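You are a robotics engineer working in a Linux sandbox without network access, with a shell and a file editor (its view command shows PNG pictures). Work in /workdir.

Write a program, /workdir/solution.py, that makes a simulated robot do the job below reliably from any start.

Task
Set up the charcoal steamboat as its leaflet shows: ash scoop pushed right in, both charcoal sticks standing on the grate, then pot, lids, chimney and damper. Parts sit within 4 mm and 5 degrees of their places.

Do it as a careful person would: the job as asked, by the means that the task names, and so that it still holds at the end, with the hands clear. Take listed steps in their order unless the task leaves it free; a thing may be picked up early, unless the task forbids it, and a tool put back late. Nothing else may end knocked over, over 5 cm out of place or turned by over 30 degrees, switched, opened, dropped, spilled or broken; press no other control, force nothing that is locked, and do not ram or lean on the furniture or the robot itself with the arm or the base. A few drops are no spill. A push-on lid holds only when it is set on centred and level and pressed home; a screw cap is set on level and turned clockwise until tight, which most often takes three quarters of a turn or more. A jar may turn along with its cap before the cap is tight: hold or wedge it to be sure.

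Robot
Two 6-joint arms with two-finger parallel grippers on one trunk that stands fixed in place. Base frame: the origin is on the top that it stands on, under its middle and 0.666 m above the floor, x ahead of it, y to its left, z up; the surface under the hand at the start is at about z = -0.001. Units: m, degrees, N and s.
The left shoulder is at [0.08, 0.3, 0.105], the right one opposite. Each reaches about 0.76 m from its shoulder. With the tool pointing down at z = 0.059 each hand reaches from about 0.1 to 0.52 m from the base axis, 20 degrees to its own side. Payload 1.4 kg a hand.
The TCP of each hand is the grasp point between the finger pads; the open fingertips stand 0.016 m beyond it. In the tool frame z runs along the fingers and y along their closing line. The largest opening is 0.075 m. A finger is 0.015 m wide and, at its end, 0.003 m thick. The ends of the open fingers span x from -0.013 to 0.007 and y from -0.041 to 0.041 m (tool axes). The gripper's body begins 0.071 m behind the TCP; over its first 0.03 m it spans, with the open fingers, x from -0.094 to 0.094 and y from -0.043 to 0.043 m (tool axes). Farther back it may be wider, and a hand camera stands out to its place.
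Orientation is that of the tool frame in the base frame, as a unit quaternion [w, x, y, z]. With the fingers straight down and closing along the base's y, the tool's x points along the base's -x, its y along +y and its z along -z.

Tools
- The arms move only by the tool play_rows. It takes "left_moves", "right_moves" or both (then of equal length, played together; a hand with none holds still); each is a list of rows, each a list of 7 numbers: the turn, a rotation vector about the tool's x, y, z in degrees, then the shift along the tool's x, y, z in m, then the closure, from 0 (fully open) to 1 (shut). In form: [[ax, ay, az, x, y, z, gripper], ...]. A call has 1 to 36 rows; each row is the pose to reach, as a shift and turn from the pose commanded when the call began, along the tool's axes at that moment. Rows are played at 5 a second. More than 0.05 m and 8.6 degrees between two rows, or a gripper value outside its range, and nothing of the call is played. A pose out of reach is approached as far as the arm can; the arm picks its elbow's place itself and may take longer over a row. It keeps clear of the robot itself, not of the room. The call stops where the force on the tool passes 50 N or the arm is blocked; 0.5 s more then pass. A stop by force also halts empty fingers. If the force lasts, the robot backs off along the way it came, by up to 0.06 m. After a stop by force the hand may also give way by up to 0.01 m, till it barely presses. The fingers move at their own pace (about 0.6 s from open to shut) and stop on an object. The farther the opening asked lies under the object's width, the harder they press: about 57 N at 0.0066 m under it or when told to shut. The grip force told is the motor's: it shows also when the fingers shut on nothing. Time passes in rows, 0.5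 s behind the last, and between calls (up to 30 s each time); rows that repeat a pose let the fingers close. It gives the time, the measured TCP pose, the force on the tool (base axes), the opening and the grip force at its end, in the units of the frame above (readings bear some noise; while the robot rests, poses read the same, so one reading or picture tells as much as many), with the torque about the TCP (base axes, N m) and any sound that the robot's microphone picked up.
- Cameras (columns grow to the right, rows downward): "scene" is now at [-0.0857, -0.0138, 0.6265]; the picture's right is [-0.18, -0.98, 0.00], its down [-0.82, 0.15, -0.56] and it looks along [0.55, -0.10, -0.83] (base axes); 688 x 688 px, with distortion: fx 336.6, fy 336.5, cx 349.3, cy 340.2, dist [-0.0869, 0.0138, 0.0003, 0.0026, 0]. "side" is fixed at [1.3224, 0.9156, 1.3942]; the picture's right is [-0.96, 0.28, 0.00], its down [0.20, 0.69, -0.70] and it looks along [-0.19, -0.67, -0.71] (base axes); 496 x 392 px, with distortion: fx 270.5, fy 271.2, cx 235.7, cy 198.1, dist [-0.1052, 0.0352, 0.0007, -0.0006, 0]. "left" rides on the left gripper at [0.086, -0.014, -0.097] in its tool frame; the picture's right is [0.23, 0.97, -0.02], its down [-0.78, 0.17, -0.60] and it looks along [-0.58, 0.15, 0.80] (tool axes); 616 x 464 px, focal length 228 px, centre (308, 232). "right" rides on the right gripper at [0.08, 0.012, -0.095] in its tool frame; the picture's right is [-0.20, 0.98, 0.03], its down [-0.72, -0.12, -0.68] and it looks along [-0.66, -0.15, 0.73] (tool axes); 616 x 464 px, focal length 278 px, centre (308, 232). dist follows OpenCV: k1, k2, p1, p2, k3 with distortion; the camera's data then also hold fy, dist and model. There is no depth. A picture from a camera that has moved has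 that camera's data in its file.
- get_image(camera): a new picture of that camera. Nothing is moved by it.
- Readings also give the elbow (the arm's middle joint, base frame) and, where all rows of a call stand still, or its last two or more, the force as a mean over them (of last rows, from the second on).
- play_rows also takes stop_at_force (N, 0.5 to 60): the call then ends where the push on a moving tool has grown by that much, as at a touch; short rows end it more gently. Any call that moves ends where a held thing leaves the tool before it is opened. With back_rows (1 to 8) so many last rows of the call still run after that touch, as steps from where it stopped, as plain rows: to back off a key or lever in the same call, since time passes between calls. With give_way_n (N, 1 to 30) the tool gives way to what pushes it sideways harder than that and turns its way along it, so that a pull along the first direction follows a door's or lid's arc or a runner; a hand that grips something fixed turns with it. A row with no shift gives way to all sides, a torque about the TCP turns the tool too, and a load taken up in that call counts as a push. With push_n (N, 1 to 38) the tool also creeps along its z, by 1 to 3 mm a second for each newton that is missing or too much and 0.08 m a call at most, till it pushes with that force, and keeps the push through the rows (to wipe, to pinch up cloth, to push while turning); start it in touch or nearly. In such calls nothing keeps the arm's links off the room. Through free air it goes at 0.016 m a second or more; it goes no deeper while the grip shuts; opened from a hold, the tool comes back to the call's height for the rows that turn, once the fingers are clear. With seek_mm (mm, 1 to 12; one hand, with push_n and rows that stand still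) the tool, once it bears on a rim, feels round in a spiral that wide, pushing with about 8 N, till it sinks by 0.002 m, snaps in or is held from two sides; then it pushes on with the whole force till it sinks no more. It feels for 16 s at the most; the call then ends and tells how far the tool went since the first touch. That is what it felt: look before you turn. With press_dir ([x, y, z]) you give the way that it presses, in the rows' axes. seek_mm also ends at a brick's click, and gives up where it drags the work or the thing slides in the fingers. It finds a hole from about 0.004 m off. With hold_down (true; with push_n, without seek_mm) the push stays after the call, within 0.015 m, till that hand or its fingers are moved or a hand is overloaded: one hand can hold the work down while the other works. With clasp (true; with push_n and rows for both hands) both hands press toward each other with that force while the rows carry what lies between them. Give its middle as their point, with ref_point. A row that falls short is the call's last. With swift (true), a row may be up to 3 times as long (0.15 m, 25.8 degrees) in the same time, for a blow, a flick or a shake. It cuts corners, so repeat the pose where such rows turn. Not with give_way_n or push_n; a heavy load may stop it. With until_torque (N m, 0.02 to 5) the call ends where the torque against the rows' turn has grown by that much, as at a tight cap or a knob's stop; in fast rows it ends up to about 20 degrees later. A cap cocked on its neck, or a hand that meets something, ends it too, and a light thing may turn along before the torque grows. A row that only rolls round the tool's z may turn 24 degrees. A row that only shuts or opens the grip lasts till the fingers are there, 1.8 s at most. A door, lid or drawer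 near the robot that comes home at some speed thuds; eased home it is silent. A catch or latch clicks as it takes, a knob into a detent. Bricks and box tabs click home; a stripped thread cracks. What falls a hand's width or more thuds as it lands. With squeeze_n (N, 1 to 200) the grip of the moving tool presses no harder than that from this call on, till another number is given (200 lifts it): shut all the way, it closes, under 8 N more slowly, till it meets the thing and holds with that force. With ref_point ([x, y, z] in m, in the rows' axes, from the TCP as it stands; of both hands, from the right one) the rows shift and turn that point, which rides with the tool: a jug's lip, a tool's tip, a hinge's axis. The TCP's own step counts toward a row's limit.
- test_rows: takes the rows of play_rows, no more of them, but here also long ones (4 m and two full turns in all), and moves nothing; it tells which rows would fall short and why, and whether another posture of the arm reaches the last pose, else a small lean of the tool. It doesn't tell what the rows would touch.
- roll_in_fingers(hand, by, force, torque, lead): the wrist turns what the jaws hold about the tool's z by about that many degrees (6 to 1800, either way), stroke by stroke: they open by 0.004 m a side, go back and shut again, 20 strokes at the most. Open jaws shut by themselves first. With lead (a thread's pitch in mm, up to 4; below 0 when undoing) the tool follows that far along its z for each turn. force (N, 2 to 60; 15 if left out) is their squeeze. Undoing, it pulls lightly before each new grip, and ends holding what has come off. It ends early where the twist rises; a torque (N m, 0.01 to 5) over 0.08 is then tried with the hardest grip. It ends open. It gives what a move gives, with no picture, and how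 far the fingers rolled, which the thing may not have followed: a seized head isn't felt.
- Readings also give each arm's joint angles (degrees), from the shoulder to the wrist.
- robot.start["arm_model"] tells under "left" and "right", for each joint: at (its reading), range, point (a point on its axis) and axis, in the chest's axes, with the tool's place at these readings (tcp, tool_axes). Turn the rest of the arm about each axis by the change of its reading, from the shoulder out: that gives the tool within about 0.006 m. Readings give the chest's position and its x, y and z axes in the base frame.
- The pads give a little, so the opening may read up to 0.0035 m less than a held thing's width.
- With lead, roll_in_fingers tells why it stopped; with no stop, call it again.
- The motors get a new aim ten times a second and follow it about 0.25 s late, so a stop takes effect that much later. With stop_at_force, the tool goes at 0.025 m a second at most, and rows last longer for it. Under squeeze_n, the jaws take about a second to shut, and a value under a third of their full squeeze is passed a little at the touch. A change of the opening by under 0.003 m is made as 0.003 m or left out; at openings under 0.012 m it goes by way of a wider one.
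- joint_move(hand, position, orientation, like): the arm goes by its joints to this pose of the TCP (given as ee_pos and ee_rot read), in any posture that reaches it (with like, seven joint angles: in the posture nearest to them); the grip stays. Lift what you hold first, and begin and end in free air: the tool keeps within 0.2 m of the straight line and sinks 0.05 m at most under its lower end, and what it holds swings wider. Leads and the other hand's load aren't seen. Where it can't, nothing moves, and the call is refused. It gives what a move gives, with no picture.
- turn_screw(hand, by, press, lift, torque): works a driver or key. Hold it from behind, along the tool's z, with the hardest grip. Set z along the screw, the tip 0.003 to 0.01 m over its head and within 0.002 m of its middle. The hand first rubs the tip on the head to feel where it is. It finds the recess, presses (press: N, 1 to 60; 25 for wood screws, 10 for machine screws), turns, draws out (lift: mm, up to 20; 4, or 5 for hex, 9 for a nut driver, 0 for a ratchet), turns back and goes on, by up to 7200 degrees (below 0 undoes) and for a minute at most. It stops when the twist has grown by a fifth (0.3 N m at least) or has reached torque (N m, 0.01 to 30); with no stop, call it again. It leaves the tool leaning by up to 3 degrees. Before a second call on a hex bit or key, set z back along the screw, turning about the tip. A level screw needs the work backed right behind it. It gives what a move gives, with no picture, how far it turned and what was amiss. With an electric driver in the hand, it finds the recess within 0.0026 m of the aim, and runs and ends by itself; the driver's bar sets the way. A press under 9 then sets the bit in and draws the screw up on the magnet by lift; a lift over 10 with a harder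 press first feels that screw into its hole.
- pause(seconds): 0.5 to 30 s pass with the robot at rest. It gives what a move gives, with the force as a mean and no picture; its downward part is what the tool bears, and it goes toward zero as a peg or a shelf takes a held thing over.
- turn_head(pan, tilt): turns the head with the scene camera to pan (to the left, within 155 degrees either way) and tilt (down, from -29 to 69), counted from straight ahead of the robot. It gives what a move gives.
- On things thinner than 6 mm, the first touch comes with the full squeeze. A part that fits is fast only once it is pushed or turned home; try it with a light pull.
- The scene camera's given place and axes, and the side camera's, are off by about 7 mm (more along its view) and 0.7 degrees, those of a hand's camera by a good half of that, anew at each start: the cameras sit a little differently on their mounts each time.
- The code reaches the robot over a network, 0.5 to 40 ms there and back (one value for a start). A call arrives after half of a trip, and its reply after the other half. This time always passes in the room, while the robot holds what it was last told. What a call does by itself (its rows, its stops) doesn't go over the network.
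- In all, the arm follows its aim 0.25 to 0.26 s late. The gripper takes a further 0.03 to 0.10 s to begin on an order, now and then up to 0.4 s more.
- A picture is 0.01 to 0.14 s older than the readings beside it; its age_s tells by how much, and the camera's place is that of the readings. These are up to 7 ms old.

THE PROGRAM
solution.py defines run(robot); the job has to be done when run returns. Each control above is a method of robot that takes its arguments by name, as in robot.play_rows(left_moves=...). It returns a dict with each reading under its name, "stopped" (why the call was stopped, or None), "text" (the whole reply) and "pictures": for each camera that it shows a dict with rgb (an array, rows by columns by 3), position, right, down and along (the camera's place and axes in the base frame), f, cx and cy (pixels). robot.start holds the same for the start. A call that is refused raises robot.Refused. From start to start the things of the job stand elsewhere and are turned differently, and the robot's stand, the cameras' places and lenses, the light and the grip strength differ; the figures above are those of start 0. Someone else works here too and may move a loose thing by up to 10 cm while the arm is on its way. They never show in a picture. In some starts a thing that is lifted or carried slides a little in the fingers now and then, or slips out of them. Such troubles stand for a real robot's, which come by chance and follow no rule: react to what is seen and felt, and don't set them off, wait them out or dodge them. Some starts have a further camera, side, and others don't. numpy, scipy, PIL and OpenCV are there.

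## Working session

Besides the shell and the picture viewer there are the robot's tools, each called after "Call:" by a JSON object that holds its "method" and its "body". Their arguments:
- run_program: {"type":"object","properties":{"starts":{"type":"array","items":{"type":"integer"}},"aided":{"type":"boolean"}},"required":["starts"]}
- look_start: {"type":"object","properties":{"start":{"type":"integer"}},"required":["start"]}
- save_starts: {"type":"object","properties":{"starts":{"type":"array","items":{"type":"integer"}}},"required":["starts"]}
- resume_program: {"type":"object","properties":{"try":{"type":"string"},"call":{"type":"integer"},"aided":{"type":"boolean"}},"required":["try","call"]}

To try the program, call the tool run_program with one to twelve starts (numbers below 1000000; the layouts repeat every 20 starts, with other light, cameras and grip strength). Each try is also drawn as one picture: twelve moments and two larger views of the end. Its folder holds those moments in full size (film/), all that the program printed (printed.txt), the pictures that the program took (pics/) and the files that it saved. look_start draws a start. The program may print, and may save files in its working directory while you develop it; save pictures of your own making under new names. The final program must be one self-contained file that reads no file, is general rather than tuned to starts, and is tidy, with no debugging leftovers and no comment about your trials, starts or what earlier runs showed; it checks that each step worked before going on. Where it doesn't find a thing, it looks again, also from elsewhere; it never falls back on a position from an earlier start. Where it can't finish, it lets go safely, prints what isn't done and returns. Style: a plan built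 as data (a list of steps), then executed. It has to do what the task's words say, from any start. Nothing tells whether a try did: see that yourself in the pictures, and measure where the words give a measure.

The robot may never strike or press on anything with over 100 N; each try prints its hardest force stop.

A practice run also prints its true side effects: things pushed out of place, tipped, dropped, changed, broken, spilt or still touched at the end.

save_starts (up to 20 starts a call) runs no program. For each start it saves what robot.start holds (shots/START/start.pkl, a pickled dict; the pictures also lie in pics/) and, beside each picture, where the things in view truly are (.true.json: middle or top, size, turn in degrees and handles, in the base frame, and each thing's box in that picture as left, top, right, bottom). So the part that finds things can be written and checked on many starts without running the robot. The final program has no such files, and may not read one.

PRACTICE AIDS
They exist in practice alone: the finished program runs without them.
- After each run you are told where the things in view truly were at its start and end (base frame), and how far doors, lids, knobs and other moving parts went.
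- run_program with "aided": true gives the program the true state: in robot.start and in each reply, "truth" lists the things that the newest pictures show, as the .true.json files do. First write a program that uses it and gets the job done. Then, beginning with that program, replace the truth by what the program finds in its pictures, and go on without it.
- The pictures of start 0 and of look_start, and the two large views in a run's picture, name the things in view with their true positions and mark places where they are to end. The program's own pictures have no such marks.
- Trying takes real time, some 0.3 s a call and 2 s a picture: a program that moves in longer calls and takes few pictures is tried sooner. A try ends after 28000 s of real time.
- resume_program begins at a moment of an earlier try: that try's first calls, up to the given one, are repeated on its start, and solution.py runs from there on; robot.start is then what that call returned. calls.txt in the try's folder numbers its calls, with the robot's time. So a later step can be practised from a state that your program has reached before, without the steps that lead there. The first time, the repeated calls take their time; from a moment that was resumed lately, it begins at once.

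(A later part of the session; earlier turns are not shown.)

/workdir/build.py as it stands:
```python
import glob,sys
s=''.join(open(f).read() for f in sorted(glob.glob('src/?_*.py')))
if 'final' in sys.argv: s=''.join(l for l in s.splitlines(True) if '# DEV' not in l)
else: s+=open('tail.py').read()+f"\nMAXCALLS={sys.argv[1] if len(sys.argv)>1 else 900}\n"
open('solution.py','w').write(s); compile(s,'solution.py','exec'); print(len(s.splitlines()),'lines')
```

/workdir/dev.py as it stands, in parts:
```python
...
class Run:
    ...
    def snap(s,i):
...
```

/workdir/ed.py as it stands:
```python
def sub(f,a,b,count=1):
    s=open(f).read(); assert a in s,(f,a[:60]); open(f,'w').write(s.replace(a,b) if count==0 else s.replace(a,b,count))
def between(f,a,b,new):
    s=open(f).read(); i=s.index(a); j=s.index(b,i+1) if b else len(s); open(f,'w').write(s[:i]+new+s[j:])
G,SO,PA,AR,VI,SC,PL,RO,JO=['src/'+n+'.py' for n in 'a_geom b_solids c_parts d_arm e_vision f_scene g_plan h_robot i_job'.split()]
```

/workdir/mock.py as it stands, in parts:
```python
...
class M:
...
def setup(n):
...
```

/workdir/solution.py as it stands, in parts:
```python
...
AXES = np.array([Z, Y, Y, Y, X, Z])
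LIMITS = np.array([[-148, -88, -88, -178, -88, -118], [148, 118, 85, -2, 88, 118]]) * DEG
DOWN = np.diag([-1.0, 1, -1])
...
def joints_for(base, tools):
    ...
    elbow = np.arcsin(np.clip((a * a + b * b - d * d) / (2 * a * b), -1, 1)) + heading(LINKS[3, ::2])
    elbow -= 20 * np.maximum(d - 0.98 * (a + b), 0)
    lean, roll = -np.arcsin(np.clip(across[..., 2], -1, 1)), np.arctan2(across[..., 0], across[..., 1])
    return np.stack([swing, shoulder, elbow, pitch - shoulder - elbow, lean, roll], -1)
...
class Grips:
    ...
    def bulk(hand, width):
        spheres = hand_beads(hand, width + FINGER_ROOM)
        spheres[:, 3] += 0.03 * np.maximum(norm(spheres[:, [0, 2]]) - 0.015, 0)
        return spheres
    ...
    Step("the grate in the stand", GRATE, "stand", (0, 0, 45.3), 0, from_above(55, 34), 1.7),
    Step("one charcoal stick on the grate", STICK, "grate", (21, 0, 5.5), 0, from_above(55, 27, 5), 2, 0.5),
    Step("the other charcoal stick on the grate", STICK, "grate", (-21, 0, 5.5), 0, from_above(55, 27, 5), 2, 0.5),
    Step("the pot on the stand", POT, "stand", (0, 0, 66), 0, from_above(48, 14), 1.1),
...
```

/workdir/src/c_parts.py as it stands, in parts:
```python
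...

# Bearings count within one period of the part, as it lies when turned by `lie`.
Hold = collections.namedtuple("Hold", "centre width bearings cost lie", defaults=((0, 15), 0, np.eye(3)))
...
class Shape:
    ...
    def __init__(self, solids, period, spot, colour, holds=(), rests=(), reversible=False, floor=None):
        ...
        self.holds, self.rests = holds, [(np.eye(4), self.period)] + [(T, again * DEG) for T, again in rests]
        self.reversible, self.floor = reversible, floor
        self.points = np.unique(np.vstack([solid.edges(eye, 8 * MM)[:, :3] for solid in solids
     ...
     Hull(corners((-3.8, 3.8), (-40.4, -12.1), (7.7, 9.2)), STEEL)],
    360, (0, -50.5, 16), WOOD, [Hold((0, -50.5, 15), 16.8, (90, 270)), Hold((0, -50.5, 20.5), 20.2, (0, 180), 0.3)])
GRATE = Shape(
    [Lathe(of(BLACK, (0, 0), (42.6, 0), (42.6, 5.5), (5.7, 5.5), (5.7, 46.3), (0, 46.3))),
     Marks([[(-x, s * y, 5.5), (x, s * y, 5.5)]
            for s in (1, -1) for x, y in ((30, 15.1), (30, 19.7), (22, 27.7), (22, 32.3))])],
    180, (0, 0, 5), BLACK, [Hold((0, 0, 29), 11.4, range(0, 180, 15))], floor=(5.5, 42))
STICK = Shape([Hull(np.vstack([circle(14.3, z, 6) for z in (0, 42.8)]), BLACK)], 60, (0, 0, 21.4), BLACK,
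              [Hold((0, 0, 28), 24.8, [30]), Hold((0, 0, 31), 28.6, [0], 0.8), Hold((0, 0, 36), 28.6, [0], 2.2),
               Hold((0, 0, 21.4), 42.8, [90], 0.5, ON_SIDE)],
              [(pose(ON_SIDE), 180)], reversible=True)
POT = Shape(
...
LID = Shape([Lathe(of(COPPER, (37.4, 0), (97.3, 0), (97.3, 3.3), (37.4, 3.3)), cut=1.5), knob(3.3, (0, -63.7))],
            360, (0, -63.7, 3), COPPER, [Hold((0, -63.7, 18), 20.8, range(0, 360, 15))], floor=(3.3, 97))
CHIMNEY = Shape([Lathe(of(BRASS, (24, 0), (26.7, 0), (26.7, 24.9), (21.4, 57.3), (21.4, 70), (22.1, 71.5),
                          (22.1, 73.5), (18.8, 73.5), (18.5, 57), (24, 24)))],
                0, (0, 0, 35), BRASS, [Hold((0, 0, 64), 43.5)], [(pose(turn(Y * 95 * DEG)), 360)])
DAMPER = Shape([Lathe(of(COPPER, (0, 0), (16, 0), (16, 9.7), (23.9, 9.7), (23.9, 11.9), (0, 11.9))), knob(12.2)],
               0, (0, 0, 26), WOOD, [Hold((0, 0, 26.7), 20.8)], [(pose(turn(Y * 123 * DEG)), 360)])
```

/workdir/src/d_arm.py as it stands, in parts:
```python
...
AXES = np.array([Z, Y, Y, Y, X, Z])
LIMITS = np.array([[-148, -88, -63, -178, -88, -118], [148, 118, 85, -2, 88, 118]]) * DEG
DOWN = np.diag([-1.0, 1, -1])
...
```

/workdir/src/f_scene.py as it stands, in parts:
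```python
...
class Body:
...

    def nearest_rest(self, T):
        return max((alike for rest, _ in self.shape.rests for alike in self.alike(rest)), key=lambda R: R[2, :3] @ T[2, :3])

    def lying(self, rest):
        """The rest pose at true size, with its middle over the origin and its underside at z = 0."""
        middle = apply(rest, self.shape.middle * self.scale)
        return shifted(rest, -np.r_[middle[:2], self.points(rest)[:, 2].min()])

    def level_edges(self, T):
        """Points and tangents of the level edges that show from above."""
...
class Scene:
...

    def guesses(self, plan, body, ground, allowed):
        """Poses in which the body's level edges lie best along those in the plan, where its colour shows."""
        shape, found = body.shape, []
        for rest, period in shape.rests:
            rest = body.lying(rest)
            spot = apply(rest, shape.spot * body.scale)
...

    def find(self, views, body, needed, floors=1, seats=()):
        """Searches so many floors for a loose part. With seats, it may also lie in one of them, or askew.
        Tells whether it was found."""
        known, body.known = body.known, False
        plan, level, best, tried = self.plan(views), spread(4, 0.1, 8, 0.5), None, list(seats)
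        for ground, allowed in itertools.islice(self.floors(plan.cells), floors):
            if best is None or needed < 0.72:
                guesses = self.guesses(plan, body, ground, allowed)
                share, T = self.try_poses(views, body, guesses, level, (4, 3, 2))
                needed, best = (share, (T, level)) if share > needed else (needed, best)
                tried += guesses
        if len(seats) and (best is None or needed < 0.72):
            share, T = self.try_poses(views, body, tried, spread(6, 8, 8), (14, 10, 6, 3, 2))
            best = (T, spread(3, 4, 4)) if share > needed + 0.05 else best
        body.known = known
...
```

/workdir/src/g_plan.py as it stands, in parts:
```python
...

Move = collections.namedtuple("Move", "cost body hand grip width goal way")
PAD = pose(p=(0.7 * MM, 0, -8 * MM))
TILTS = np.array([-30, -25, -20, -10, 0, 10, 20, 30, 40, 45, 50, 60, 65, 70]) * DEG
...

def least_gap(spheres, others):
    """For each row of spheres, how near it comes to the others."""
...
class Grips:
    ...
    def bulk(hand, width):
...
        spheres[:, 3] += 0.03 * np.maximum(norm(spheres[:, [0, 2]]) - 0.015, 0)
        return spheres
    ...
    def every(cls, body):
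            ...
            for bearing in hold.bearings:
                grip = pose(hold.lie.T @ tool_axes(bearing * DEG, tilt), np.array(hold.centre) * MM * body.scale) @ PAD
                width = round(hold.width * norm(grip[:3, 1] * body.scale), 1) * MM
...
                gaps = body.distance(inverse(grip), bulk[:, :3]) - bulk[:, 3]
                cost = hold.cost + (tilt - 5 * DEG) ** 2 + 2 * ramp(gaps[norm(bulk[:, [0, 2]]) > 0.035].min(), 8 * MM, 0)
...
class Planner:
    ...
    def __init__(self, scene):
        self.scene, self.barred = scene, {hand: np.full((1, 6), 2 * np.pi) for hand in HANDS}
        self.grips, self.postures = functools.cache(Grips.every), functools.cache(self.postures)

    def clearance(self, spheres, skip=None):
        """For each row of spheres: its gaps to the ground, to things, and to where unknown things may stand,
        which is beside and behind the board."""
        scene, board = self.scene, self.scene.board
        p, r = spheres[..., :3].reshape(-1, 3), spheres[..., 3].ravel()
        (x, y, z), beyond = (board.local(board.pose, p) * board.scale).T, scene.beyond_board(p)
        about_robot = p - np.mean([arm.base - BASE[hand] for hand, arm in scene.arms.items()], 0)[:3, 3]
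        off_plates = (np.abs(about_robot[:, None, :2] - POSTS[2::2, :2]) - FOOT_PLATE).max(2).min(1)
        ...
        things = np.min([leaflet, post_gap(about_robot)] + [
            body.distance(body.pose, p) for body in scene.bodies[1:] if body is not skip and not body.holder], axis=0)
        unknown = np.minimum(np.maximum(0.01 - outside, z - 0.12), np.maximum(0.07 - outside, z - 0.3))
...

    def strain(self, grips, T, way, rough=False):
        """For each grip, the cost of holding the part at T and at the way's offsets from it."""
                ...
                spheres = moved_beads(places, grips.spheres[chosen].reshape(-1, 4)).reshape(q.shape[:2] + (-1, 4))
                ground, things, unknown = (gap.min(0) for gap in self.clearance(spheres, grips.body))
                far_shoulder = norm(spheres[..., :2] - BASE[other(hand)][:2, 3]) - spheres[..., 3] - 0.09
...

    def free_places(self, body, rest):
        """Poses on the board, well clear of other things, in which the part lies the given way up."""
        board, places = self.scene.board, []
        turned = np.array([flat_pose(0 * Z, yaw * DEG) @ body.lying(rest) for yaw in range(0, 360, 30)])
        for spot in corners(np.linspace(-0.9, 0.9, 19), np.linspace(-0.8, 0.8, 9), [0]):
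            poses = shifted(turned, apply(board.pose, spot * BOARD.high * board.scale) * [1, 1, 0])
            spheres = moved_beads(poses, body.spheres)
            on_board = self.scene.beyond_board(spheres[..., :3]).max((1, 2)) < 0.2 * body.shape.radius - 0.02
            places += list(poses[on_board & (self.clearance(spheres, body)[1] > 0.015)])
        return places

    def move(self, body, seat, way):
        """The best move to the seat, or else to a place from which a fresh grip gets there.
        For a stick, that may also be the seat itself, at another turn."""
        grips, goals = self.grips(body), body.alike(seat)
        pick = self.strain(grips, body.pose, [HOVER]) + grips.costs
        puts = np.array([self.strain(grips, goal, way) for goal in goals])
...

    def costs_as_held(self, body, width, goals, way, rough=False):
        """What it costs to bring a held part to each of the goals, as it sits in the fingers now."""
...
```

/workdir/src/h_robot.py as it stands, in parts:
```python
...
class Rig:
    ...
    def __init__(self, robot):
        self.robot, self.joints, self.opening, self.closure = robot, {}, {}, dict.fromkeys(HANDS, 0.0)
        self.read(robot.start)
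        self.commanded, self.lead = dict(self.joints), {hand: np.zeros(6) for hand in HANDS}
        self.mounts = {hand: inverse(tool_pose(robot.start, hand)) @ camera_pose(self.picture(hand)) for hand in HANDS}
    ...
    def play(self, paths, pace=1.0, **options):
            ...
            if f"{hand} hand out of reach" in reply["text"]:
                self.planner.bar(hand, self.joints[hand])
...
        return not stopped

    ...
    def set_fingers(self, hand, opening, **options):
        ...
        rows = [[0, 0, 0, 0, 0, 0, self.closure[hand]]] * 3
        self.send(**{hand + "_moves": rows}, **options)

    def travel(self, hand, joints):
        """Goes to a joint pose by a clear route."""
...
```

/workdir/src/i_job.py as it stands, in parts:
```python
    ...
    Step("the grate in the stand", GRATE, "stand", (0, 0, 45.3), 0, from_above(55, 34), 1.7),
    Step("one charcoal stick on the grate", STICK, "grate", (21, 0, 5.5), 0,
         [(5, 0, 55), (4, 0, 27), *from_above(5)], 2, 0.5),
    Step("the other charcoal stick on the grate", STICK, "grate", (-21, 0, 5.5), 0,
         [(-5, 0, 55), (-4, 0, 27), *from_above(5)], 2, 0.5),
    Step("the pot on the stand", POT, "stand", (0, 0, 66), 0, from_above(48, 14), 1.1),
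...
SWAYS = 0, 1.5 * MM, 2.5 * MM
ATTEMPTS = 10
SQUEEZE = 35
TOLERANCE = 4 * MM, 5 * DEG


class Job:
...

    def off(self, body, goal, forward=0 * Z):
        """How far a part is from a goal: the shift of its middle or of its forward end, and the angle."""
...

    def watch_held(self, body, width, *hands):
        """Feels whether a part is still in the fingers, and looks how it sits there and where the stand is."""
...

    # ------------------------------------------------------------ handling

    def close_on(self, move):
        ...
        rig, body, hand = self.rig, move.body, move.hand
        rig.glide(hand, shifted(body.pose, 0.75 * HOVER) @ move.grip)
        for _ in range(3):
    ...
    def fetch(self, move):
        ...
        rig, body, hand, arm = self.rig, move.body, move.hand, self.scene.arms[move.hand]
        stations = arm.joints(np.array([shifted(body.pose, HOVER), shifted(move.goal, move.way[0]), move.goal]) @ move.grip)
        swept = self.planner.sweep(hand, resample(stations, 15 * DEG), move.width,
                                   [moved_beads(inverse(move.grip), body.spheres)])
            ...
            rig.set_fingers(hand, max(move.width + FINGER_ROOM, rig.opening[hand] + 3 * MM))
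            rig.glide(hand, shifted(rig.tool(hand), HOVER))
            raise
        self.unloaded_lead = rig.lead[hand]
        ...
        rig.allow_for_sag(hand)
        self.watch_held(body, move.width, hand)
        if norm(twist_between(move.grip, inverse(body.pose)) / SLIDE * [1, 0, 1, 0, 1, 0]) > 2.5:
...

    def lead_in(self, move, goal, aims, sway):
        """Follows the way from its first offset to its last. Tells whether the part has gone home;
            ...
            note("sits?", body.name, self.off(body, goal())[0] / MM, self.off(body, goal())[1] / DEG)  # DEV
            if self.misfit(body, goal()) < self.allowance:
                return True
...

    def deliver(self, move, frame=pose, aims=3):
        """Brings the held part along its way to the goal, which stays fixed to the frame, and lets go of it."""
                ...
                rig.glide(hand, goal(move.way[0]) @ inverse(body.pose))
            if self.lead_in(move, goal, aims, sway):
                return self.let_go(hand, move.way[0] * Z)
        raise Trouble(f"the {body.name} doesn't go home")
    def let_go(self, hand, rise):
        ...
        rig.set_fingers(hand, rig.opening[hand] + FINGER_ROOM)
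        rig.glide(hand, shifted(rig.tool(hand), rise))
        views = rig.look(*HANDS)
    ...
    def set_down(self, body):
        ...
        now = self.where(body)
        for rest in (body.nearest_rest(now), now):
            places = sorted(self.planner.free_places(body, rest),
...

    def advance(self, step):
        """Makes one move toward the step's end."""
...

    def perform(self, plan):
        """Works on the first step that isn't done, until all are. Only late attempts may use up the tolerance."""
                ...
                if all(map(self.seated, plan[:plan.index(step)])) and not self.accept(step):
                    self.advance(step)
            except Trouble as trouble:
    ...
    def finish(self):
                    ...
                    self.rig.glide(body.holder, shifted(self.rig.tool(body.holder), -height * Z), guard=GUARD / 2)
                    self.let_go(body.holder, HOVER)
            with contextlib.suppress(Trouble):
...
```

View /workdir/v/a.png

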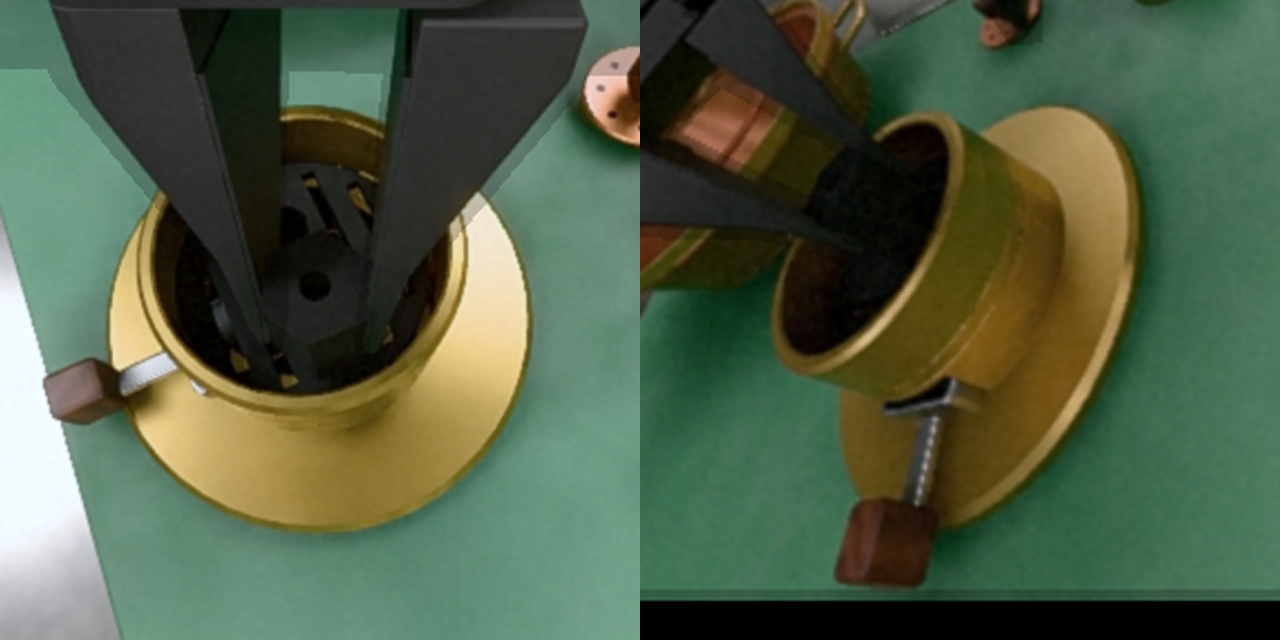

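```bash
cd /workdir && cat > e1.py <<'E'
from ed import *
sub(AR,"    elbow -= 20 * np.maximum(d - 0.98 * (a + b), 0)\n","")
sub(AR,"[[-148, -88, -88, -178,","[[-148, -88, -63, -178,")
sub(PL,'''        spheres = hand_beads(hand, width + FINGER_ROOM)
        spheres[:, 3] +=''','''        """The hand with its fingers both open and shut, and with more margin farther from their tips."""
        shut = hand_beads(hand, width)
        spheres = np.vstack([hand_beads(hand, width + FINGER_ROOM), shut[shut[:, 2] > -0.025]])
        spheres[:, 3] +=''')
sub(PL,"                bulk = cls.bulk(hand, width)\n","                bulk = cls.bulk(hand, width)[:len(hand_beads(hand, width))]\n")
sub(JO,'''(21, 0, 5.5), 0, from_above(55, 27, 5), 2, 0.5)''','''(21, 0, 5.5), 0,
         [(5, 0, 55), (4, 0, 27), *from_above(5)], 2, 0.5)''')
sub(JO,'''(-21, 0, 5.5), 0, from_above(55, 27, 5), 2, 0.5)''','''(-21, 0, 5.5), 0,
         [(-5, 0, 55), (-4, 0, 27), *from_above(5)], 2, 0.5)''')
sub(RO,'''                self.planner.bar(hand, self.joints[hand])
        return not stopped''','''                self.planner.bar(hand, self.joints[hand])
            if "left the tool" in reply["text"] and self.scene.held(hand):
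                self.set_fingers(hand, 0)
        return not stopped''')
E
python e1.py; cat > t21.py <<'E'
from dev import *
R=Run('016_start39'); i=[k for k,s in enumerate(R.snaps) if s[1]<=269 and s[0]==1][-1]; sc,views=R.snap(i)
pl=Planner(sc)
b=sc.parts['damper']
for n,p in sc.parts.items(): print(n,p.middle/MM,end='; ')
print(sc.board.pose[:3,3],BOARD.high*sc.board.scale)
g=pl.grips(b); rough=pl.strain(g,b.pose,[HOVER],True); pick=pl.strain(g,b.pose,[HOVER])
print(len(rough),np.isfinite(rough).sum(),np.isfinite(pick).sum())
for k in np.flatnonzero(np.isfinite(rough)):
    T=b.pose@g.poses[k]; sp=moved_beads(np.array([b.pose,shifted(b.pose,HOVER)]),g.spheres[k]); c=np.array(pl.clearance(sp,b)).min(1)/MM
    if c[1]>-6: print(g.hands[k],'tilt %.0f bearing %.0f'%(np.arctan2(*-T[2,[0,2]])/DEG,heading(-T[:3,0])/DEG),c,pick[k].round(1),(sc.arms[g.hands[k]].joints(T)/DEG).round())
E
python t21.py; cat mock.py
```

```text
stand [310.2  -38.23  32.97]; pot [311.11 -39.31 105.75]; first lid [306.29  10.96 122.97]; second lid [318.37 -88.67 123.05]; grate [308.91 -38.33  59.92]; scoop [270.42 -43.1   22.04]; chimney [311.54 -38.5  169.29]; damper [446.9    3.52  15.51]; first stick [313.43 -60.12  63.82]; second stick [307.86 -16.21  63.38]; [ 0.36 -0.03 -0.  ] [0.35 0.15 0.  ]
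672 147 0
left tilt -25 bearing 77 [ 13.61  -3.31 -20.42] inf [-25.  41. -13. -37. -26. 103.]
left tilt -20 bearing 77 [ 13.86   0.82 -19.17] inf [-27.  42. -15. -34. -21. 105.]
left tilt -10 bearing 77 [ 14.53   0.91 -15.74] inf [-30.  43. -22. -27. -11. 107.]
left tilt -0 bearing 62 [ 15.41  -1.27 -26.5 ] inf [-33.  50. -36. -17.  -2.  95.]
left tilt 45 bearing -118 [ 13.1   -4.32 -18.28] inf [-27.  50. -32. -20. -46. -91.]
left tilt 45 bearing -103 [13.09 -5.18 -1.57] inf [-28.  39. -12. -44. -45. -70.]
left tilt 50 bearing -88 [12.05 -4.31 10.94] inf [-27.  30.   7. -69. -44. -49.]
left tilt 50 bearing -103 [11.77 -0.79 -3.21] inf [-26.  39.  -9. -47. -50. -70.]
right tilt -30 bearing -73 [13.42 -0.85 -5.4 ] inf [ 23.  49. -24. -26.  29. -96.]
right tilt -25 bearing -73 [13.61 -3.81 -4.91] inf [ 25.  49. -26. -24.  24. -97.]
import dev
from dev import *
from multiprocessing import Pool
import traceback
PLAN[0].way[-1]=(0,1,0)
class M:
    class Refused(Exception): pass
    def __init__(s,n):
        s.start=pickle.load(open(glob.glob(f'runs/00[67]_start{n}/log.pkl')[0],'rb'))[0]; s.T={h:readpose(s.start,h) for h in HANDS}; s.o=dict.fromkeys(HANDS,.075); s.w=0; s.t=0
    def play_rows(s,**k):
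        r={'stopped':None,'text':''}
        for h in HANDS:
            if h+'_moves' in k:
                m=np.array([[0]*7]+k[h+'_moves']); assert len(m)<=37 and norm(np.diff(m[:,3:6],axis=0)).max()<.05,m
                assert (Rotation.from_rotvec(m[1:,:3]*DEG)*Rotation.from_rotvec(m[:-1,:3]*DEG).inv()).magnitude().max()<8.6*DEG
                s.T[h]=s.T[h]@pose(turn(m[-1,:3]*DEG),m[-1,3:6]); s.o[h]=s.w if m[-1,6]==1 else .075*(1-m[-1,6]); n=len(m)
            r[h+'_ee_pos']=s.T[h][:3,3]; r[h+'_ee_rot']=np.roll(Rotation.from_matrix(s.T[h][:3,:3]).as_quat(),1); r[h+'_opening']=s.o[h]; r[h+'_ft_force']=[0,0,0]
        s.t+=n*.2+.3
        return r
    def get_image(s,camera): return s.start
def setup(n):
    sc,views=restore(n); rob=M(n); job=Job(rob); rig=job.rig; out=[f'== {n}']
    sc.belief.drop(len(rig.scene.belief.x)); job.scene=rig.scene=rig.planner.scene=sc; job.stand=sc.parts['stand']
    def note(*a):
        if a[0]=='MOVE': out.append(f'{a[1].split()[-1][:2]}:{a[2][0]}{a[8]:.0f}/{a[4]:.0f}'); rob.w=a[10]*MM
        if a[0]=='opening': out[-1]+=f'v{rig.planner.last_cost:.0f}'
        if a[0] in('TROUBLE','infeasible as held'): raise KeyError(str(a[-1]))
    dev.note=note; dev.print=lambda *a:None; rig.look=lambda *h:[]; sc.confirm=lambda *a:True
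    rig.play({h:[mirrored(h,SURVEY[-1])] for h in HANDS})
    return job,rob,out
def one(n):
    job,rob,out=setup(n); t0=time.time()
    try: job.perform(PLAN); job.finish(); out+=[h+' UNPARKED' for h in HANDS if norm(job.rig.joints[h]-mirrored(h,PARK))>6*DEG]
    except (KeyError,Trouble) as e: out.append('!!'+str(e))
    except Exception: out.append(traceback.format_exc()[-420:])
    print(*out,f'{rob.t:.0f}s sim {time.time()-t0:.0f}s',flush=True)
if __name__=='__main__': Pool(2).map(one,list(map(int,sys.argv[1:])) or range(20,40),1)
```

```bash
cd /workdir && cat > e1.py <<'E'
from ed import *
# ---- parts
between(PA,'# Bearings count','        self.reversible, self.floor','''# Bearings count within one period of the part, as it lies when turned by `lie` (a rotation vector in degrees).
Hold = collections.namedtuple("Hold", "centre width bearings cost lie", defaults=((0, 15), 0, 0 * X))
# A part can lie turned about the axis by the first angle. Let go at one of the others, it settles at the last.
Rest = collections.namedtuple("Rest", "axis angles period", defaults=[360])


class Shape:
    """A kind of part: its solids, after how many degrees about z it looks the same (0: round),
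    a spot in it and the colour by which it is found, where it can be held, how it can lie other than upright,
    whether it is the same upside down, and the height and radius of a floor in it."""

    def __init__(self, solids, period, spot, colour, holds=(), rests=(), reversible=False, floor=None):
        self.solids, self.period, self.spot, self.colour = solids, period * DEG, np.array(spot) * MM, colour
        self.rests = [([pose(turn(rest.axis * angle * DEG)) for angle in rest.angles], rest.period * DEG)
                      for rest in (Rest(X, [0], period), *rests)]
''')
sub(PA,"        self.reversible, self.floor = reversible, floor","        self.holds, self.reversible, self.floor = holds, reversible, floor")
sub(PA,'''    360, (0, -50.5, 16), WOOD, [Hold((0, -50.5, 15), 16.8, (90, 270)), Hold((0, -50.5, 20.5), 20.2, (0, 180), 0.3)])''',
'''    360, (0, -50.5, 16), WOOD,
    [Hold((0, -50.5, 15), 16.8, (90, 270)), Hold((0, -50.5, 20.5), 20.2, (0, 180), 0.3),
     Hold((0, -50.5, 11), 16.8, (90, 270), 1, -175 * X)]
    + [Hold((0, -50.5, 13.7), 24.6, (90, 270), 1, 90 * axis) for axis in (Y, -Y)],
    [Rest(-X, (175, 70, 60, 48, 0))] + [Rest(axis, (90, 50, 38, 22, 0)) for axis in (Y, -Y)])''')
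sub(PA,'''[Hold((0, 0, 29), 11.4, range(0, 180, 15))], floor=(5.5, 42))''','''[Hold((0, 0, 29), 11.4, range(0, 180, 15)), Hold((0, -31, 2.7), 5.5, (0, 180), 1, -90 * X)],
    [Rest(-X, (132, 58, 48, 38, 0))], floor=(5.5, 42))''')
sub(PA,"0.5, ON_SIDE)],","0.5, 90 * Y)],")
sub(PA,"[(pose(ON_SIDE), 180)]","[Rest(Y, (90, 16, 0), 180)]")
sub(PA,'''COPPER, [Hold((0, -63.7, 18), 20.8, range(0, 360, 15))], floor=(3.3, 97))''','''COPPER,
            [Hold((0, -63.7, 18), 20.8, range(0, 360, 15)), Hold((0, -86, 1.6), 3.3, (0, 180), 1, -90 * X)],
            [Rest(-X, (154, 62, 50, 38, 0))], floor=(3.3, 97))''')
sub(PA,'''BRASS, [Hold((0, 0, 64), 43.5)], [(pose(turn(Y * 95 * DEG)), 360)])''','''BRASS,
                [Hold((0, 0, 64), 43.5), Hold((0, 0, 64), 43.5, (0, 180), 1, 95 * Y),
                 Hold((0, 0, 10), 53.4, [0], 1, 180 * Y)],
                [Rest(Y, (95, 20, 10, 0)), Rest(Y, (180, 135, 115, 95), 0)])''')
sub(PA,'''[Hold((0, 0, 26.7), 20.8)], [(pose(turn(Y * 123 * DEG)), 360)])''','''[Hold((0, 0, 26.7), 20.8), Hold((0, 0, 27.5), 20.8, (0, 180), 1, 123 * Y)],
               [Rest(Y, (123, 62, 52, 42, 0))])''')
# ---- scene
between(SC,'    def nearest_rest','    def lying','''    def nearest_rest(self, T):
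        """The way of lying that is nearest to T, followed by those through which the part is righted."""
        return max(([R @ alike for R in poses] for poses, _ in self.shape.rests for alike in self.alike(np.eye(4))),
                   key=lambda poses: poses[0][2, :3] @ T[2, :3])

''')
sub(SC,'''    def level_edges''','''    def tipping(self, rest, slant):
        """The move, in the part's own frame, that tips it over its edge from the rest to the slant."""
        before, after = self.points(self.lying(rest)), self.points(self.lying(slant))
        return inverse(self.lying(rest)) @ shifted(self.lying(slant), (before - after)[after[:, 2].argmin()] * [1, 1, 0])

    def level_edges''')
sub(SC,"def guesses(self, plan, body, ground, allowed):","def guesses(self, plan, body, rests, ground, allowed):")
sub(SC,'''        for rest, period in shape.rests:
            rest = body.lying(rest)''','''        for poses, period in rests:
            rest = body.lying(poses[0])''')
between(SC,'    def find(self','        if len(seats) and','''    def find(self, views, body, needed, floors=1, seats=()):
        """Searches so many floors for a loose part. With seats, it may also lie in one of them, have tumbled,
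        or lie askew. Tells whether it was found."""
        known, body.known = body.known, False
        plan, best, tried, usual = self.plan(views), None, list(seats), 1 + (body.shape is STICK)
        kinds = [(body.shape.rests[:usual], spread(4, 0.1, 8, 0.5), 0), (body.shape.rests[usual:], spread(4, 2, 8, 1), 0.04)]
        for ground, allowed in itertools.islice(self.floors(plan.cells), floors):
            for rests, sigma, handicap in kinds[:1 + bool(seats)] if best is None or needed < 0.72 else ():
                guesses = self.guesses(plan, body, rests, ground, allowed)
                share, T = self.try_poses(views, body, guesses, sigma, (4, 3, 2))
                if seats and guesses: note("    tried", ground / MM, len(guesses), f"{share:.2f}", share and tilt_of(T) / DEG)  # DEV
                needed, best = (share - handicap, (T, sigma)) if share - handicap > needed else (needed, best)
                tried += guesses
''')
sub(SC,"if len(seats) and (best","if seats and (best")
# ---- planner
sub(PL,'''Move = collections.namedtuple("Move", "cost body hand grip width goal way")''','''Move = collections.namedtuple("Move", "cost body hand grip width goal way")
Target = collections.namedtuple("Target", "goal way fee", defaults=[0])''')
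sub(PL,'''def least_gap''','''def backed_off(tools, distance=HOVER[2]):
    """One or many tool poses, drawn upward square to the fingers' closing line."""
    closing, tools = tools[..., :3, 1], tools.copy()
    tools[..., :3, 3] += distance * unit(Z - closing * closing[..., 2:])
    return tools


def least_gap''')
sub(PL,"pose(hold.lie.T @ tool_axes(bearing * DEG, tilt), np.array(hold.centre) * MM * body.scale) @ PAD","pose(turn(-hold.lie * DEG) @ tool_axes(bearing * DEG, tilt), body.scale * hold.centre * MM) @ PAD")
sub(PL,'''functools.cache(self.postures)
''','''functools.cache(self.postures)
        self.foreseen = {}

    def foreseeing(self, poses):
        """A more wary planner for the time when these parts will have these poses."""
        later = copy.copy(self)
        later.foreseen = dict(poses)
        return later
''')
sub(PL,'''            body.distance(body.pose, p) for body in scene.bodies[1:] if body is not skip and not body.holder], axis=0)''','''            body.distance(self.foreseen.get(body, body.pose), p) - 6 * MM * (body in self.foreseen)
            for body in scene.bodies[1:] if body is not skip and not body.holder], axis=0)''')
between(PL,'    def strain','                ground, things, unknown = (gap','''    def strain(self, grips, T, way=(HOVER,), rough=False):
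        """For each grip, the cost of holding the part at T and at the way's offsets from it, and of backing off."""
        costs, tools = np.full(len(grips.costs), np.inf), T @ grips.poses
        floor = -MM if rough else self.scene.table_height
        for hand, arm in self.scene.arms.items():
            chosen = np.flatnonzero((tools[:, 2, 2] < 0.1) & (np.abs(tools[:, 2, 1]) < 0.93) & (grips.hands == hand))
            chosen = chosen[slack(arm.joints(tools[chosen])) > 3 * DEG]
            chosen = chosen[(grips.spheres[chosen] @ np.r_[T[2, :3], -1]).min(1) + T[2, 3] > floor]
            stations = np.array([shifted(tools[chosen], offset) for offset in (0 * Z, *way[:2])]
                                + [backed_off(tools[chosen], way[0][2])])
            q = arm.joints(stations)
            possible = slack(q).min(0) > 3 * DEG
            chosen, stations, q = chosen[possible], stations[:, possible], q[:, possible]
            costs[chosen] = (2 * ramp(slack(q).min(0), 14 * DEG, 0) ** 2 + 3 * ramp(SIDE[hand] * T[1, 3], 0, -0.3) ** 2
                             + 3 * ramp(np.abs(tools[chosen, 2, 1]), 0.25, 0.5) + 3 * ramp(tools[chosen, 2, 2], -0.3, 0)
                             + 8 * ramp(self.off_barred(hand, q).min(0), 35 * DEG, 0))
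            if len(chosen) and not rough:
                spheres = moved_beads(T, grips.spheres[chosen].reshape(-1, 4)).reshape(len(chosen), -1, 4)
                spheres = spheres + (stations - stations[0])[:, :, None, :, 3]
''')
between(PL,'    def move(self','    def costs_as_held','''    def move(self, body, targets, stopovers=(), later=None):
        """The best move to one of the targets, or else to a free place or a stopover from which a fresh grip
        gets there. With a planner for later, the move only prepares for that."""
        grips = self.grips(body)
        pick = self.strain(grips, body.pose) + grips.costs
        puts = np.array([(later or self).strain(grips, goal, way) + fee for goal, way, fee in targets])
        onward = puts.min(0) + grips.costs

        def best(costs, target):
            i = costs.argmin()
            return Move(costs[i], body, str(grips.hands[i]), grips.poses[i], grips.widths[i], target.goal, target.way)

        def via(stop, rough=False):
            there = self.strain(grips, stop.goal, stop.way, rough)
            again = later.strain(grips, stop.goal) if later and not rough else there
            return best(pick + there + (again + onward).min() + 2 + norm((stop.goal - body.pose)[:3, 3]), stop)

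        moves = [best(pick + put + (np.inf if later else 0), target) for put, target in zip(puts, targets)]
        if min(move.cost for move in moves) > pick.min() + puts.min() + 2.5:
            stops = [Target(place, LOWERING) for place in self.free_places(body, body.nearest_rest(body.pose)[0])]
            stops.sort(key=lambda stop: via(stop, True).cost)
            moves += map(via, [*stops[:10], *stops[10:200:10], *stopovers])
        return min(moves, key=lambda move: move.cost)

    def rightings(self, body):
        """Targets on the board at which a part that has fallen over is let go, so that it settles more upright."""
        grips, (rest, *slants) = self.grips(body), body.nearest_rest(body.pose)
        if not slants:
            return []
        elsewhere = [self.strain(grips, place, rough=True) + 4 for place in self.free_places(body, rest)[::7]]
        pick = np.min([self.strain(grips, body.pose), *elsewhere], axis=0) + grips.costs
        tippings = [body.tipping(slants[-1], slant) for slant in slants]
        targets = [Target(place @ tipping, LOWERING, 2 * norm(turn_vector(tipping[:3, :3])))
                   for place in self.free_places(body, slants[-1]) for tipping in tippings]
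        targets.sort(key=lambda target: (pick + self.strain(grips, target.goal, rough=True)).min() + target.fee)
        return targets[:20] + targets[20:300:7]

    def toward_seat(self, body, seat, way):
        """The best next move for a part. A stick may also stop over in the seat itself, at another turn."""
        stopovers = [Target(seat @ flat_pose(0 * Z, yaw * DEG) @ flip, way)
                     for yaw in range(10, 360, 20) for flip in body.flips() if body.shape is STICK]
        move = self.move(body, [Target(goal, way) for goal in body.alike(seat)], stopovers)
        if move.cost > 11 and (targets := self.rightings(body)):
            righting = self.move(body, targets)
            move = righting._replace(cost=righting.cost + 4) if righting.cost + 4 < move.cost else move
        return move

    def out_of_the_way(self, body, seat, way, foreseen):
        """A move to a better place for a part that the foreseen ones would hem in, if there is need and room."""
        later = self.foreseeing(foreseen)
        now, then = (planner.strain(self.grips(body), body.pose).min() for planner in (self, later))
        if then > now + 4:
            move = self.move(body, [Target(goal, way) for goal in body.alike(seat)], later=later)
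            return move if move.cost < then + 3 else None

''')
# ---- rig
sub(RO,'''            if "left the tool" in reply["text"] and self.scene.held(hand):
                self.set_fingers(hand, 0)
''','''            self.slipped[hand] |= "left the tool" in reply["text"]
''')
sub(RO,'''        self.read(robot.start)
''','''        self.slipped = dict.fromkeys(HANDS, False)
        self.read(robot.start)
''')
sub(RO,'''        self.send(**{hand + "_moves": rows}, **options)
''','''        self.send(**{hand + "_moves": rows}, **options)
        self.slipped[hand] = False
''')
# ---- job
between(JO,'    def watch_held','    # ------------------------------------------------------------ handling','''    def seen_in_hand(self, views, body):
        for swings in ((-20, -10, 0, 10, 20), (-50, -40, -30, 30, 40, 50)):
            slid = [nudge(np.array([x * MM, 0, z * MM, 0, swing * DEG, 0])) @ body.pose
                    for x, z in ((0, 0), (0, 8), (7, 3), (-7, 3)) for swing in swings]
            if self.scene.confirm(views, body, SLIDE, slid):
                return True
        return False

    def watch_held(self, move, *hands):
        """Feels whether a part is still in the fingers, and looks how it sits there and where the stand is."""
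        if self.rig.slipped[move.hand] or self.rig.opening[move.hand] < 0.7 * (move.width - THIN):
            self.lose(move.body, "has left the fingers")
        views = self.rig.look(*hands)
        if not self.seen_in_hand(views, move.body) and move.width < THIN:
            self.lose(move.body, "isn't to be seen in the fingers")
        self.scene.confirm(views, self.stand, PUSHED)

''')
sub(JO,"self.watch_held(body, move.width,","self.watch_held(move,",0)
sub(JO,"SQUEEZE = 35\n","SQUEEZE = 35\nTHIN = 6.5 * MM\n")
sub(JO,"ATTEMPTS = 10","ATTEMPTS = 14")
sub(JO,"rig.glide(hand, shifted(body.pose, 0.75 * HOVER) @ move.grip)","rig.glide(hand, backed_off(body.pose @ move.grip, 0.03))")
sub(JO,'''        stations = arm.joints(np.array([shifted(body.pose, HOVER), shifted(move.goal, move.way[0]), move.goal]) @ move.grip)
''','''        stations = arm.joints(np.array([backed_off(body.pose @ move.grip), shifted(move.goal @ move.grip, move.way[0]),
                                        move.goal @ move.grip]))
''')
sub(JO,'''            rig.glide(hand, shifted(rig.tool(hand), HOVER))
            raise''','''            rig.glide(hand, backed_off(rig.tool(hand)))
            raise''')
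sub(JO,"def lead_in(self, move, goal, aims, sway)","def lead_in(self, move, goal, aims, allowance, sway)")
sub(JO,'''            if self.misfit(body, goal()) < self.allowance:''','''            if self.misfit(body, goal()) < allowance:''')
sub(JO,"frame=pose, aims=3)","frame=pose, aims=3, allowance=1.3)")
sub(JO,"self.lead_in(move, goal, aims, sway)","self.lead_in(move, goal, aims, allowance, sway)")
sub(JO,"self.let_go(hand, move.way[0] * Z)","self.let_go(hand, move.way[0][2])")
sub(JO,"self.let_go(body.holder, HOVER)","self.let_go(body.holder, HOVER[2])")
sub(JO,"rig.glide(hand, shifted(rig.tool(hand), rise))","rig.glide(hand, backed_off(rig.tool(hand), rise))")
sub(JO,"(body.nearest_rest(now), now)","(body.nearest_rest(now)[0], now)")
sub(JO,'''    def off(self''','''    def way(self, step):
        return np.array(step.way) * MM * self.stand.scale @ self.frame(step)[:3, :3].T

    def off(self''')
between(JO,'    def advance','    def perform','''    def make_way(self, steps):
        """A move that gets the part of a later step out of where the earlier ones would hem it in, if there is one."""
        foreseen = {}
        for step in steps:
            body = next((body for body in self.spare(step.shape) if body not in foreseen), None)
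            if body and (move := self.planner.out_of_the_way(body, self.seat(step), self.way(step), foreseen)):
                return move
            foreseen[body] = self.seat(step)

    def next_move(self, step, *later_steps):
        if step.shape is POT and (move := self.make_way([step, *later_steps])):
            return move
        moves = [self.planner.toward_seat(body, self.seat(step), self.way(step)) for body in self.spare(step.shape)]
        if not moves:
            raise Trouble(f"no part is to be seen for {step.what}")
        return min(moves, key=lambda move: move.cost)

    def advance(self, step, *later_steps):
        """Makes one move toward the step's end. A part that was let go at a slant has to be found again."""
        move, frame = self.next_move(step, *later_steps), functools.partial(self.frame, step)
        body, from_frame = move.body, inverse(frame()) @ move.goal
        note("MOVE", move.body.name, move.hand, "cost", move.cost, "to", move.goal[:3, 3] / MM, "tilt", np.arctan2(*-(move.goal @ move.grip)[2, [0, 2]]) / DEG, "width", move.width / MM, "slant", tilt_of(body.pose) / DEG, tilt_of(move.goal) / DEG)  # DEV
        if np.isinf(move.cost):
            self.lose(body, "can't be taken where it seems to be")
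        self.fetch(move)
        if move.way is LOWERING:
            self.deliver(move)
            body.known = np.allclose(body.nearest_rest(move.goal)[0][2, :3], move.goal[2, :3], atol=0.02)
        else:
            self.deliver(move._replace(goal=from_frame), frame, step.aim, self.allowance)

''')
sub(JO,"self.advance(step)","self.advance(*plan[plan.index(step):])")
E
python e1.py; grep -n "ON_SIDE" src/*.py; python build.py 700 && timeout 570 python mock.py 2>&1 | tail -22
```

```text
2010 lines
== 20 sc:r-0/2v3 gr:r10/0v9 st:l45/3v0 st:l30/2v1 po:l30/0v2 li:r20/0v1 li:r-10/2v14 li:r20/0v2 ch:r40/1v2 da:r30/2v1 318s sim 54s
== 21 sc:r10/2v2 gr:l10/0v1 st:l30/2v1 st:l20/1v1 po:l30/0v2 li:r20/2v1 li:r40/3v2 ch:r40/0v1 da:l50/4v1 301s sim 55s
== 22 sc:r20/2v2 gr:l20/0v1 st:l20/2v1 st:l20/2v1 po:l30/0v3 li:r20/1v1 li:r30/1v2 ch:r45/1v2 da:l50/2v1 280s sim 37s
== 23 sc:l-10/2v11 gr:l10/0v1 st:l30/2v1 st:l45/2v2 po:l30/0v3 li:l30/1v14 li:l30/1v2 ch:l40/0v2 da:r50/4v0 311s sim 43s
== 24 sc:r30/2v1 gr:l20/0v1 st:l20/2v1 st:l65/4v2 po:l30/0v2 li:r20/0v1 li:r20/0v3 ch:r40/1v1 da:r50/4v0 272s sim 77s
== 25 sc:r-0/4v2 sc:r10/2v2 gr:l20/0v1 st:l20/1v0 st:l20/4v1 po:l30/0v2 li:r30/0v1 li:r50/1v4 ch:r45/1v3 da:l-25/4v7 da:l45/1v1 350s sim 89s
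== 26 sc:r-0/2v4 gr:l20/0v1 st:l20/2v1 st:l65/3v1 po:l30/0v2 li:r30/0v1 li:r30/1v2 ch:r40/0v2 da:r50/4v1 289s sim 65s
== 28 sc:r20/3v3 sc:r20/1v2 gr:l20/0v1 st:l20/2v1 st:l20/1v1 po:l30/0v2 li:r30/1v1 li:r-10/3v7 li:r50/1v4 ch:r45/1v3 da:l40/2v0 350s sim 46s
== 27 sc:l-0/2v11 gr:l10/0v2 st:l-0/2v3 st:l10/2v2 da:r30/3v3 po:l20/0v2 li:r20/0v1 li:r10/3v3 li:l20/0v8 ch:l40/1v4 da:l30/2v9 356s sim 117s
== 30 sc:r20/2v2 gr:l20/0v1 st:l30/2v1 st:l40/2v1 po:l40/1v2 li:r40/1v1 li:r30/0v2 ch:r40/0v1 da:r40/1v1 287s sim 42s
== 29 sc:r20/2v2 gr:r20/0v8 st:l30/2v1 st:l65/9v2 po:l40/1v3 li:r30/0v0 li:r30/1v2 ch:r50/1v2 da:r45/2v1 291s sim 79s
== 31 sc:r-0/3v5 gr:l20/0v1 st:l50/2v1 st:l65/5v1 po:l40/0v3 li:r30/1v0 li:r30/0v2 ch:r45/1v3 da:r50/2v1 293s sim 38s
== 33 sc:r-10/2v4 gr:l20/0v1 st:l20/2v1 st:l20/2v1 po:l30/0v2 li:r20/0v1 li:r20/1v2 ch:r30/0v1 da:r30/2v1 277s sim 38s
== 32 sc:r-0/4v2 gr:l20/0v1 st:l50/3v1 st:l-10/9v6 st:r70/5v12 po:l30/0v3 li:r30/0v1 li:r20/0v2 ch:r40/0v2 da:r40/1v1 321s sim 99s
== 34 sc:r-10/3v4 gr:r10/0v7 st:l30/2v1 st:l20/2v1 po:l30/1v3 li:r-20/2v1 li:r30/1v2 ch:r40/0v1 da:r40/2v0 289s sim 39s
== 36 sc:r-0/2v4 gr:r-0/0v13 st:r20/2v14 st:l20/2v1 po:r20/0v4 li:r40/0v1 li:r10/0v3 ch:r30/0v2 da:r45/2v1 289s sim 40s
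== 35 sc:r20/1v2 gr:l20/0v0 st:l30/2v0 st:l30/2v1 po:l30/0v3 li:r30/1v1 li:r50/1v6 ch:r40/1v4 da:l-30/4v5 da:l40/1v0 309s sim 62s
== 37 sc:r10/2v3 gr:l30/0v1 st:l30/2v0 st:l65/3v2 po:l30/0v3 li:r20/0v1 li:r20/0v2 ch:r30/0v2 da:r30/2v1 282s sim 58s
```

```bash
cd /workdir && cat > mock2.py <<'E'
from mock import *
import mock
CASES={'su':('scoop',1,0),'s1':('scoop',2,0),'s2':('scoop',3,0),'gr':('grate',1,1),'li':('first lid',1,5),'cs':('chimney',1,7),'cu':('chimney',2,7),'da':('damper',1,8),'st':('second stick',1,3)}
def one(a):
    case,n=a; name,k,idx=CASES[case]; job,rob,out=setup(n); sc=job.scene; t0=time.time(); rng=np.random.default_rng(n); b=sc.parts[name]
    for step in PLAN[:idx]:
        p=[x for x in job.spare(step.shape) if x is not b][0]; p.assume(job.seat(step),spread(1,1,1),base=job.stand)
    if case=='li': sc.parts['second lid'].assume(job.seat(PLAN[6]),spread(1,1,1),base=job.stand)
    places=job.planner.free_places(b,b.shape.rests[k][0][0]); aim=b.middle+(job.stand.middle-b.middle)*rng.random()*.7+rng.normal(0,.04,3)
    places.sort(key=lambda T:norm((T[:3,3]-aim)[:2])); b.assume(places[rng.integers(24)],spread(1,1,1))
    state={}
    real=job.planner.rightings
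    def rightings(body): state['poses']=body.nearest_rest(body.pose); return real(body)
    job.planner.rightings=rightings
    def search(body):
        P=state['poses']; sl=max(P[1:],key=lambda R:R[2,:3]@body.pose[2,:3]); body.assume(body.pose@inverse(body.tipping(P[-1],sl)),spread(1,1,1)); out[-1]+=f'@{tilt_of(sl)/DEG:.0f}'; return True
    job.search=search
    try: job.perform(PLAN[:idx+1]); job.finish()
    except (KeyError,Trouble) as e: out.append('!!'+str(e)[:32])
    except Exception: out.append(traceback.format_exc()[-420:])
    return ' '.join([case,*out,f'{time.time()-t0:.0f}s']).replace('== ','')
if __name__=='__main__':
    for r in Pool(2).imap(one,[(c,int(n)) for c in sys.argv[1].split(',') for n in sys.argv[2:]]): print(r,flush=True)
E
timeout 570 python mock2.py su,s1,gr,li,cs,cu,da 20 24 28 29
```

```text
su 20 sc:r-70/8v1@60 sc:r20/2v2 9s
su 24 sc:l40/16v6 sc:r-65/8v0@70 sc:r-0/4v3 sc:r20/2v2 16s
su 28 sc:r30/11v1 sc:r-65/8v1@70 sc:r20/1v2 18smultiprocessing.pool.RemoteTraceback: 
"""
Traceback (most recent call last):
  File "/workdir/mock2.py", line 10, in one
    places.sort(key=lambda T:norm((T[:3,3]-aim)[:2])); b.assume(places[rng.integers(24)],spread(1,1,1))
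                                                                ~~~~~~^^^^^^^^^^^^^^^^^^
IndexError: list index out of range
"""

The above exception was the direct cause of the following exception:

Traceback (most recent call last):
  File "/workdir/mock2.py", line 23, in <module>
    for r in Pool(2).imap(one,[(c,int(n)) for c in sys.argv[1].split(',') for n in sys.argv[2:]]): print(r,flush=True)
             ~~~~~~~~~~~~^^^^^^^^^^^^^^^^^^^^^^^^^^^^^^^^^^^^^^^^^^^^^^^^^^^^^^^^^^^^^^^^^^^^^^^^
IndexError: list index out of range
```

```bash
cd /workdir && cat > e1.py <<'E'
from ed import *
between(PL,'    def free_places','    def move(self','''    def free_places(self, body, rest):
        """Poses on the board or in front of it, well clear of other things, in which the part lies the given way up."""
        scene, board, places = self.scene, self.scene.board, []
        turned = np.array([flat_pose(0 * Z, yaw * DEG) @ body.lying(rest) for yaw in range(0, 360, 30)])
        for spot in corners(np.linspace(-0.9, 0.9, 19), np.linspace(-1.8, 0.8, 14), [0]):
            x, y, _ = apply(board.pose, spot * BOARD.high * board.scale)
            poses = shifted(turned, (x, y, scene.table_height * (spot[1] < -1)))
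            spheres = moved_beads(poses, body.spheres)
            beyond = scene.beyond_board(spheres[..., :3]).max(2)
            borne = beyond.min(1) > 8 * MM if spot[1] < -1 else beyond.max(1) < 0.2 * body.shape.radius - 0.018
            if borne.any():
                ground, things, unknown = self.clearance(spheres[borne], body)
                places += list(poses[borne][(ground > -4 * MM) & (things > 0.015) & (unknown > 0) & (x > 0.1)])
        return places

''')
sub(PL,"floor = -MM if rough else","floor = grips.body.points(T)[:, 2].min() - MM if rough else")
E
python e1.py; sed -i 's/rng.integers(24)/rng.integers(min(len(places),24))/' mock2.py; timeout 570 python mock2.py su,s1,gr,li,cs,cu,da 20 24 28 29
```

```text
su 20 sc:r-70/8v1@60 sc:r20/2v2 10s
su 24 sc:l-65/9v7@70 sc:l-0/4v3 sc:r-0/2v1 17s
su 28 sc:r-10/11v3 sc:r-70/8v4@60 sc:r20/1v2 18s
su 29 sc:r-20/15v3 sc:r-70/8v1@60 sc:r30/1v1 23s
s1 20 sc:r20/10v3@50 sc:r-0/3v3 10s
s1 24 sc:r43/6v2@22 sc:l20/2v1 9s
s1 28 sc:r40/10v5 sc:r43/6v2@22 sc:r20/1v2 22s
s1 29 sc:r48/7v0@22 sc:r30/1v2 12s
gr 20 gr:r-0/13v10@38 gr:r10/0v2 36s
gr 24 gr:l40/13v9@38 gr:l20/0v1 29s
gr 28 gr:l20/13v3@48 gr:l20/0v1 25s
gr 29 gr:l-10/13v1@38 gr:r20/0v13 34s
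li 20 li:r-10/13v9@38 li:r20/0v1 21s
li 24 li:l-30/inf !!"the first lid can't be taken wh 22s
li 28 li:l-30/inf !!"the first lid can't be taken wh 14s
li 29 li:r-10/15v11@62 li:r30/0v1 19s
cs 20 ch:l11/15v2 ch:r60/2v7 70s
cs 24 ch:r-10/5v3 ch:r70/1v0 20s
cs 28 ch:r65/1v1 5s
cs 29 ch:r0/4v4 ch:r60/1v1 18s
cu 20 ch:r-35/7v4@135 ch:r0/4v4 ch:r60/1v1 54s
cu 24 ch:r-40/5v4 ch:r-35/6v7 ch:r60/3v0 52s
cu 28 ch:r-30/11v7 ch:r-40/5v2 ch:r-40/5v5 ch:r65/1v1 78s
cu 29 ch:r55/7v1@135 ch:l-65/2v1 41s
da 20 da:l-30/inf !!"the damper can't be taken where 27s
da 24 da:l-30/inf !!"the damper can't be taken where 31s
da 28 da:l-30/inf !!"the damper can't be taken where 23s
da 29 da:l-30/inf !!"the damper can't be taken where 25s
```

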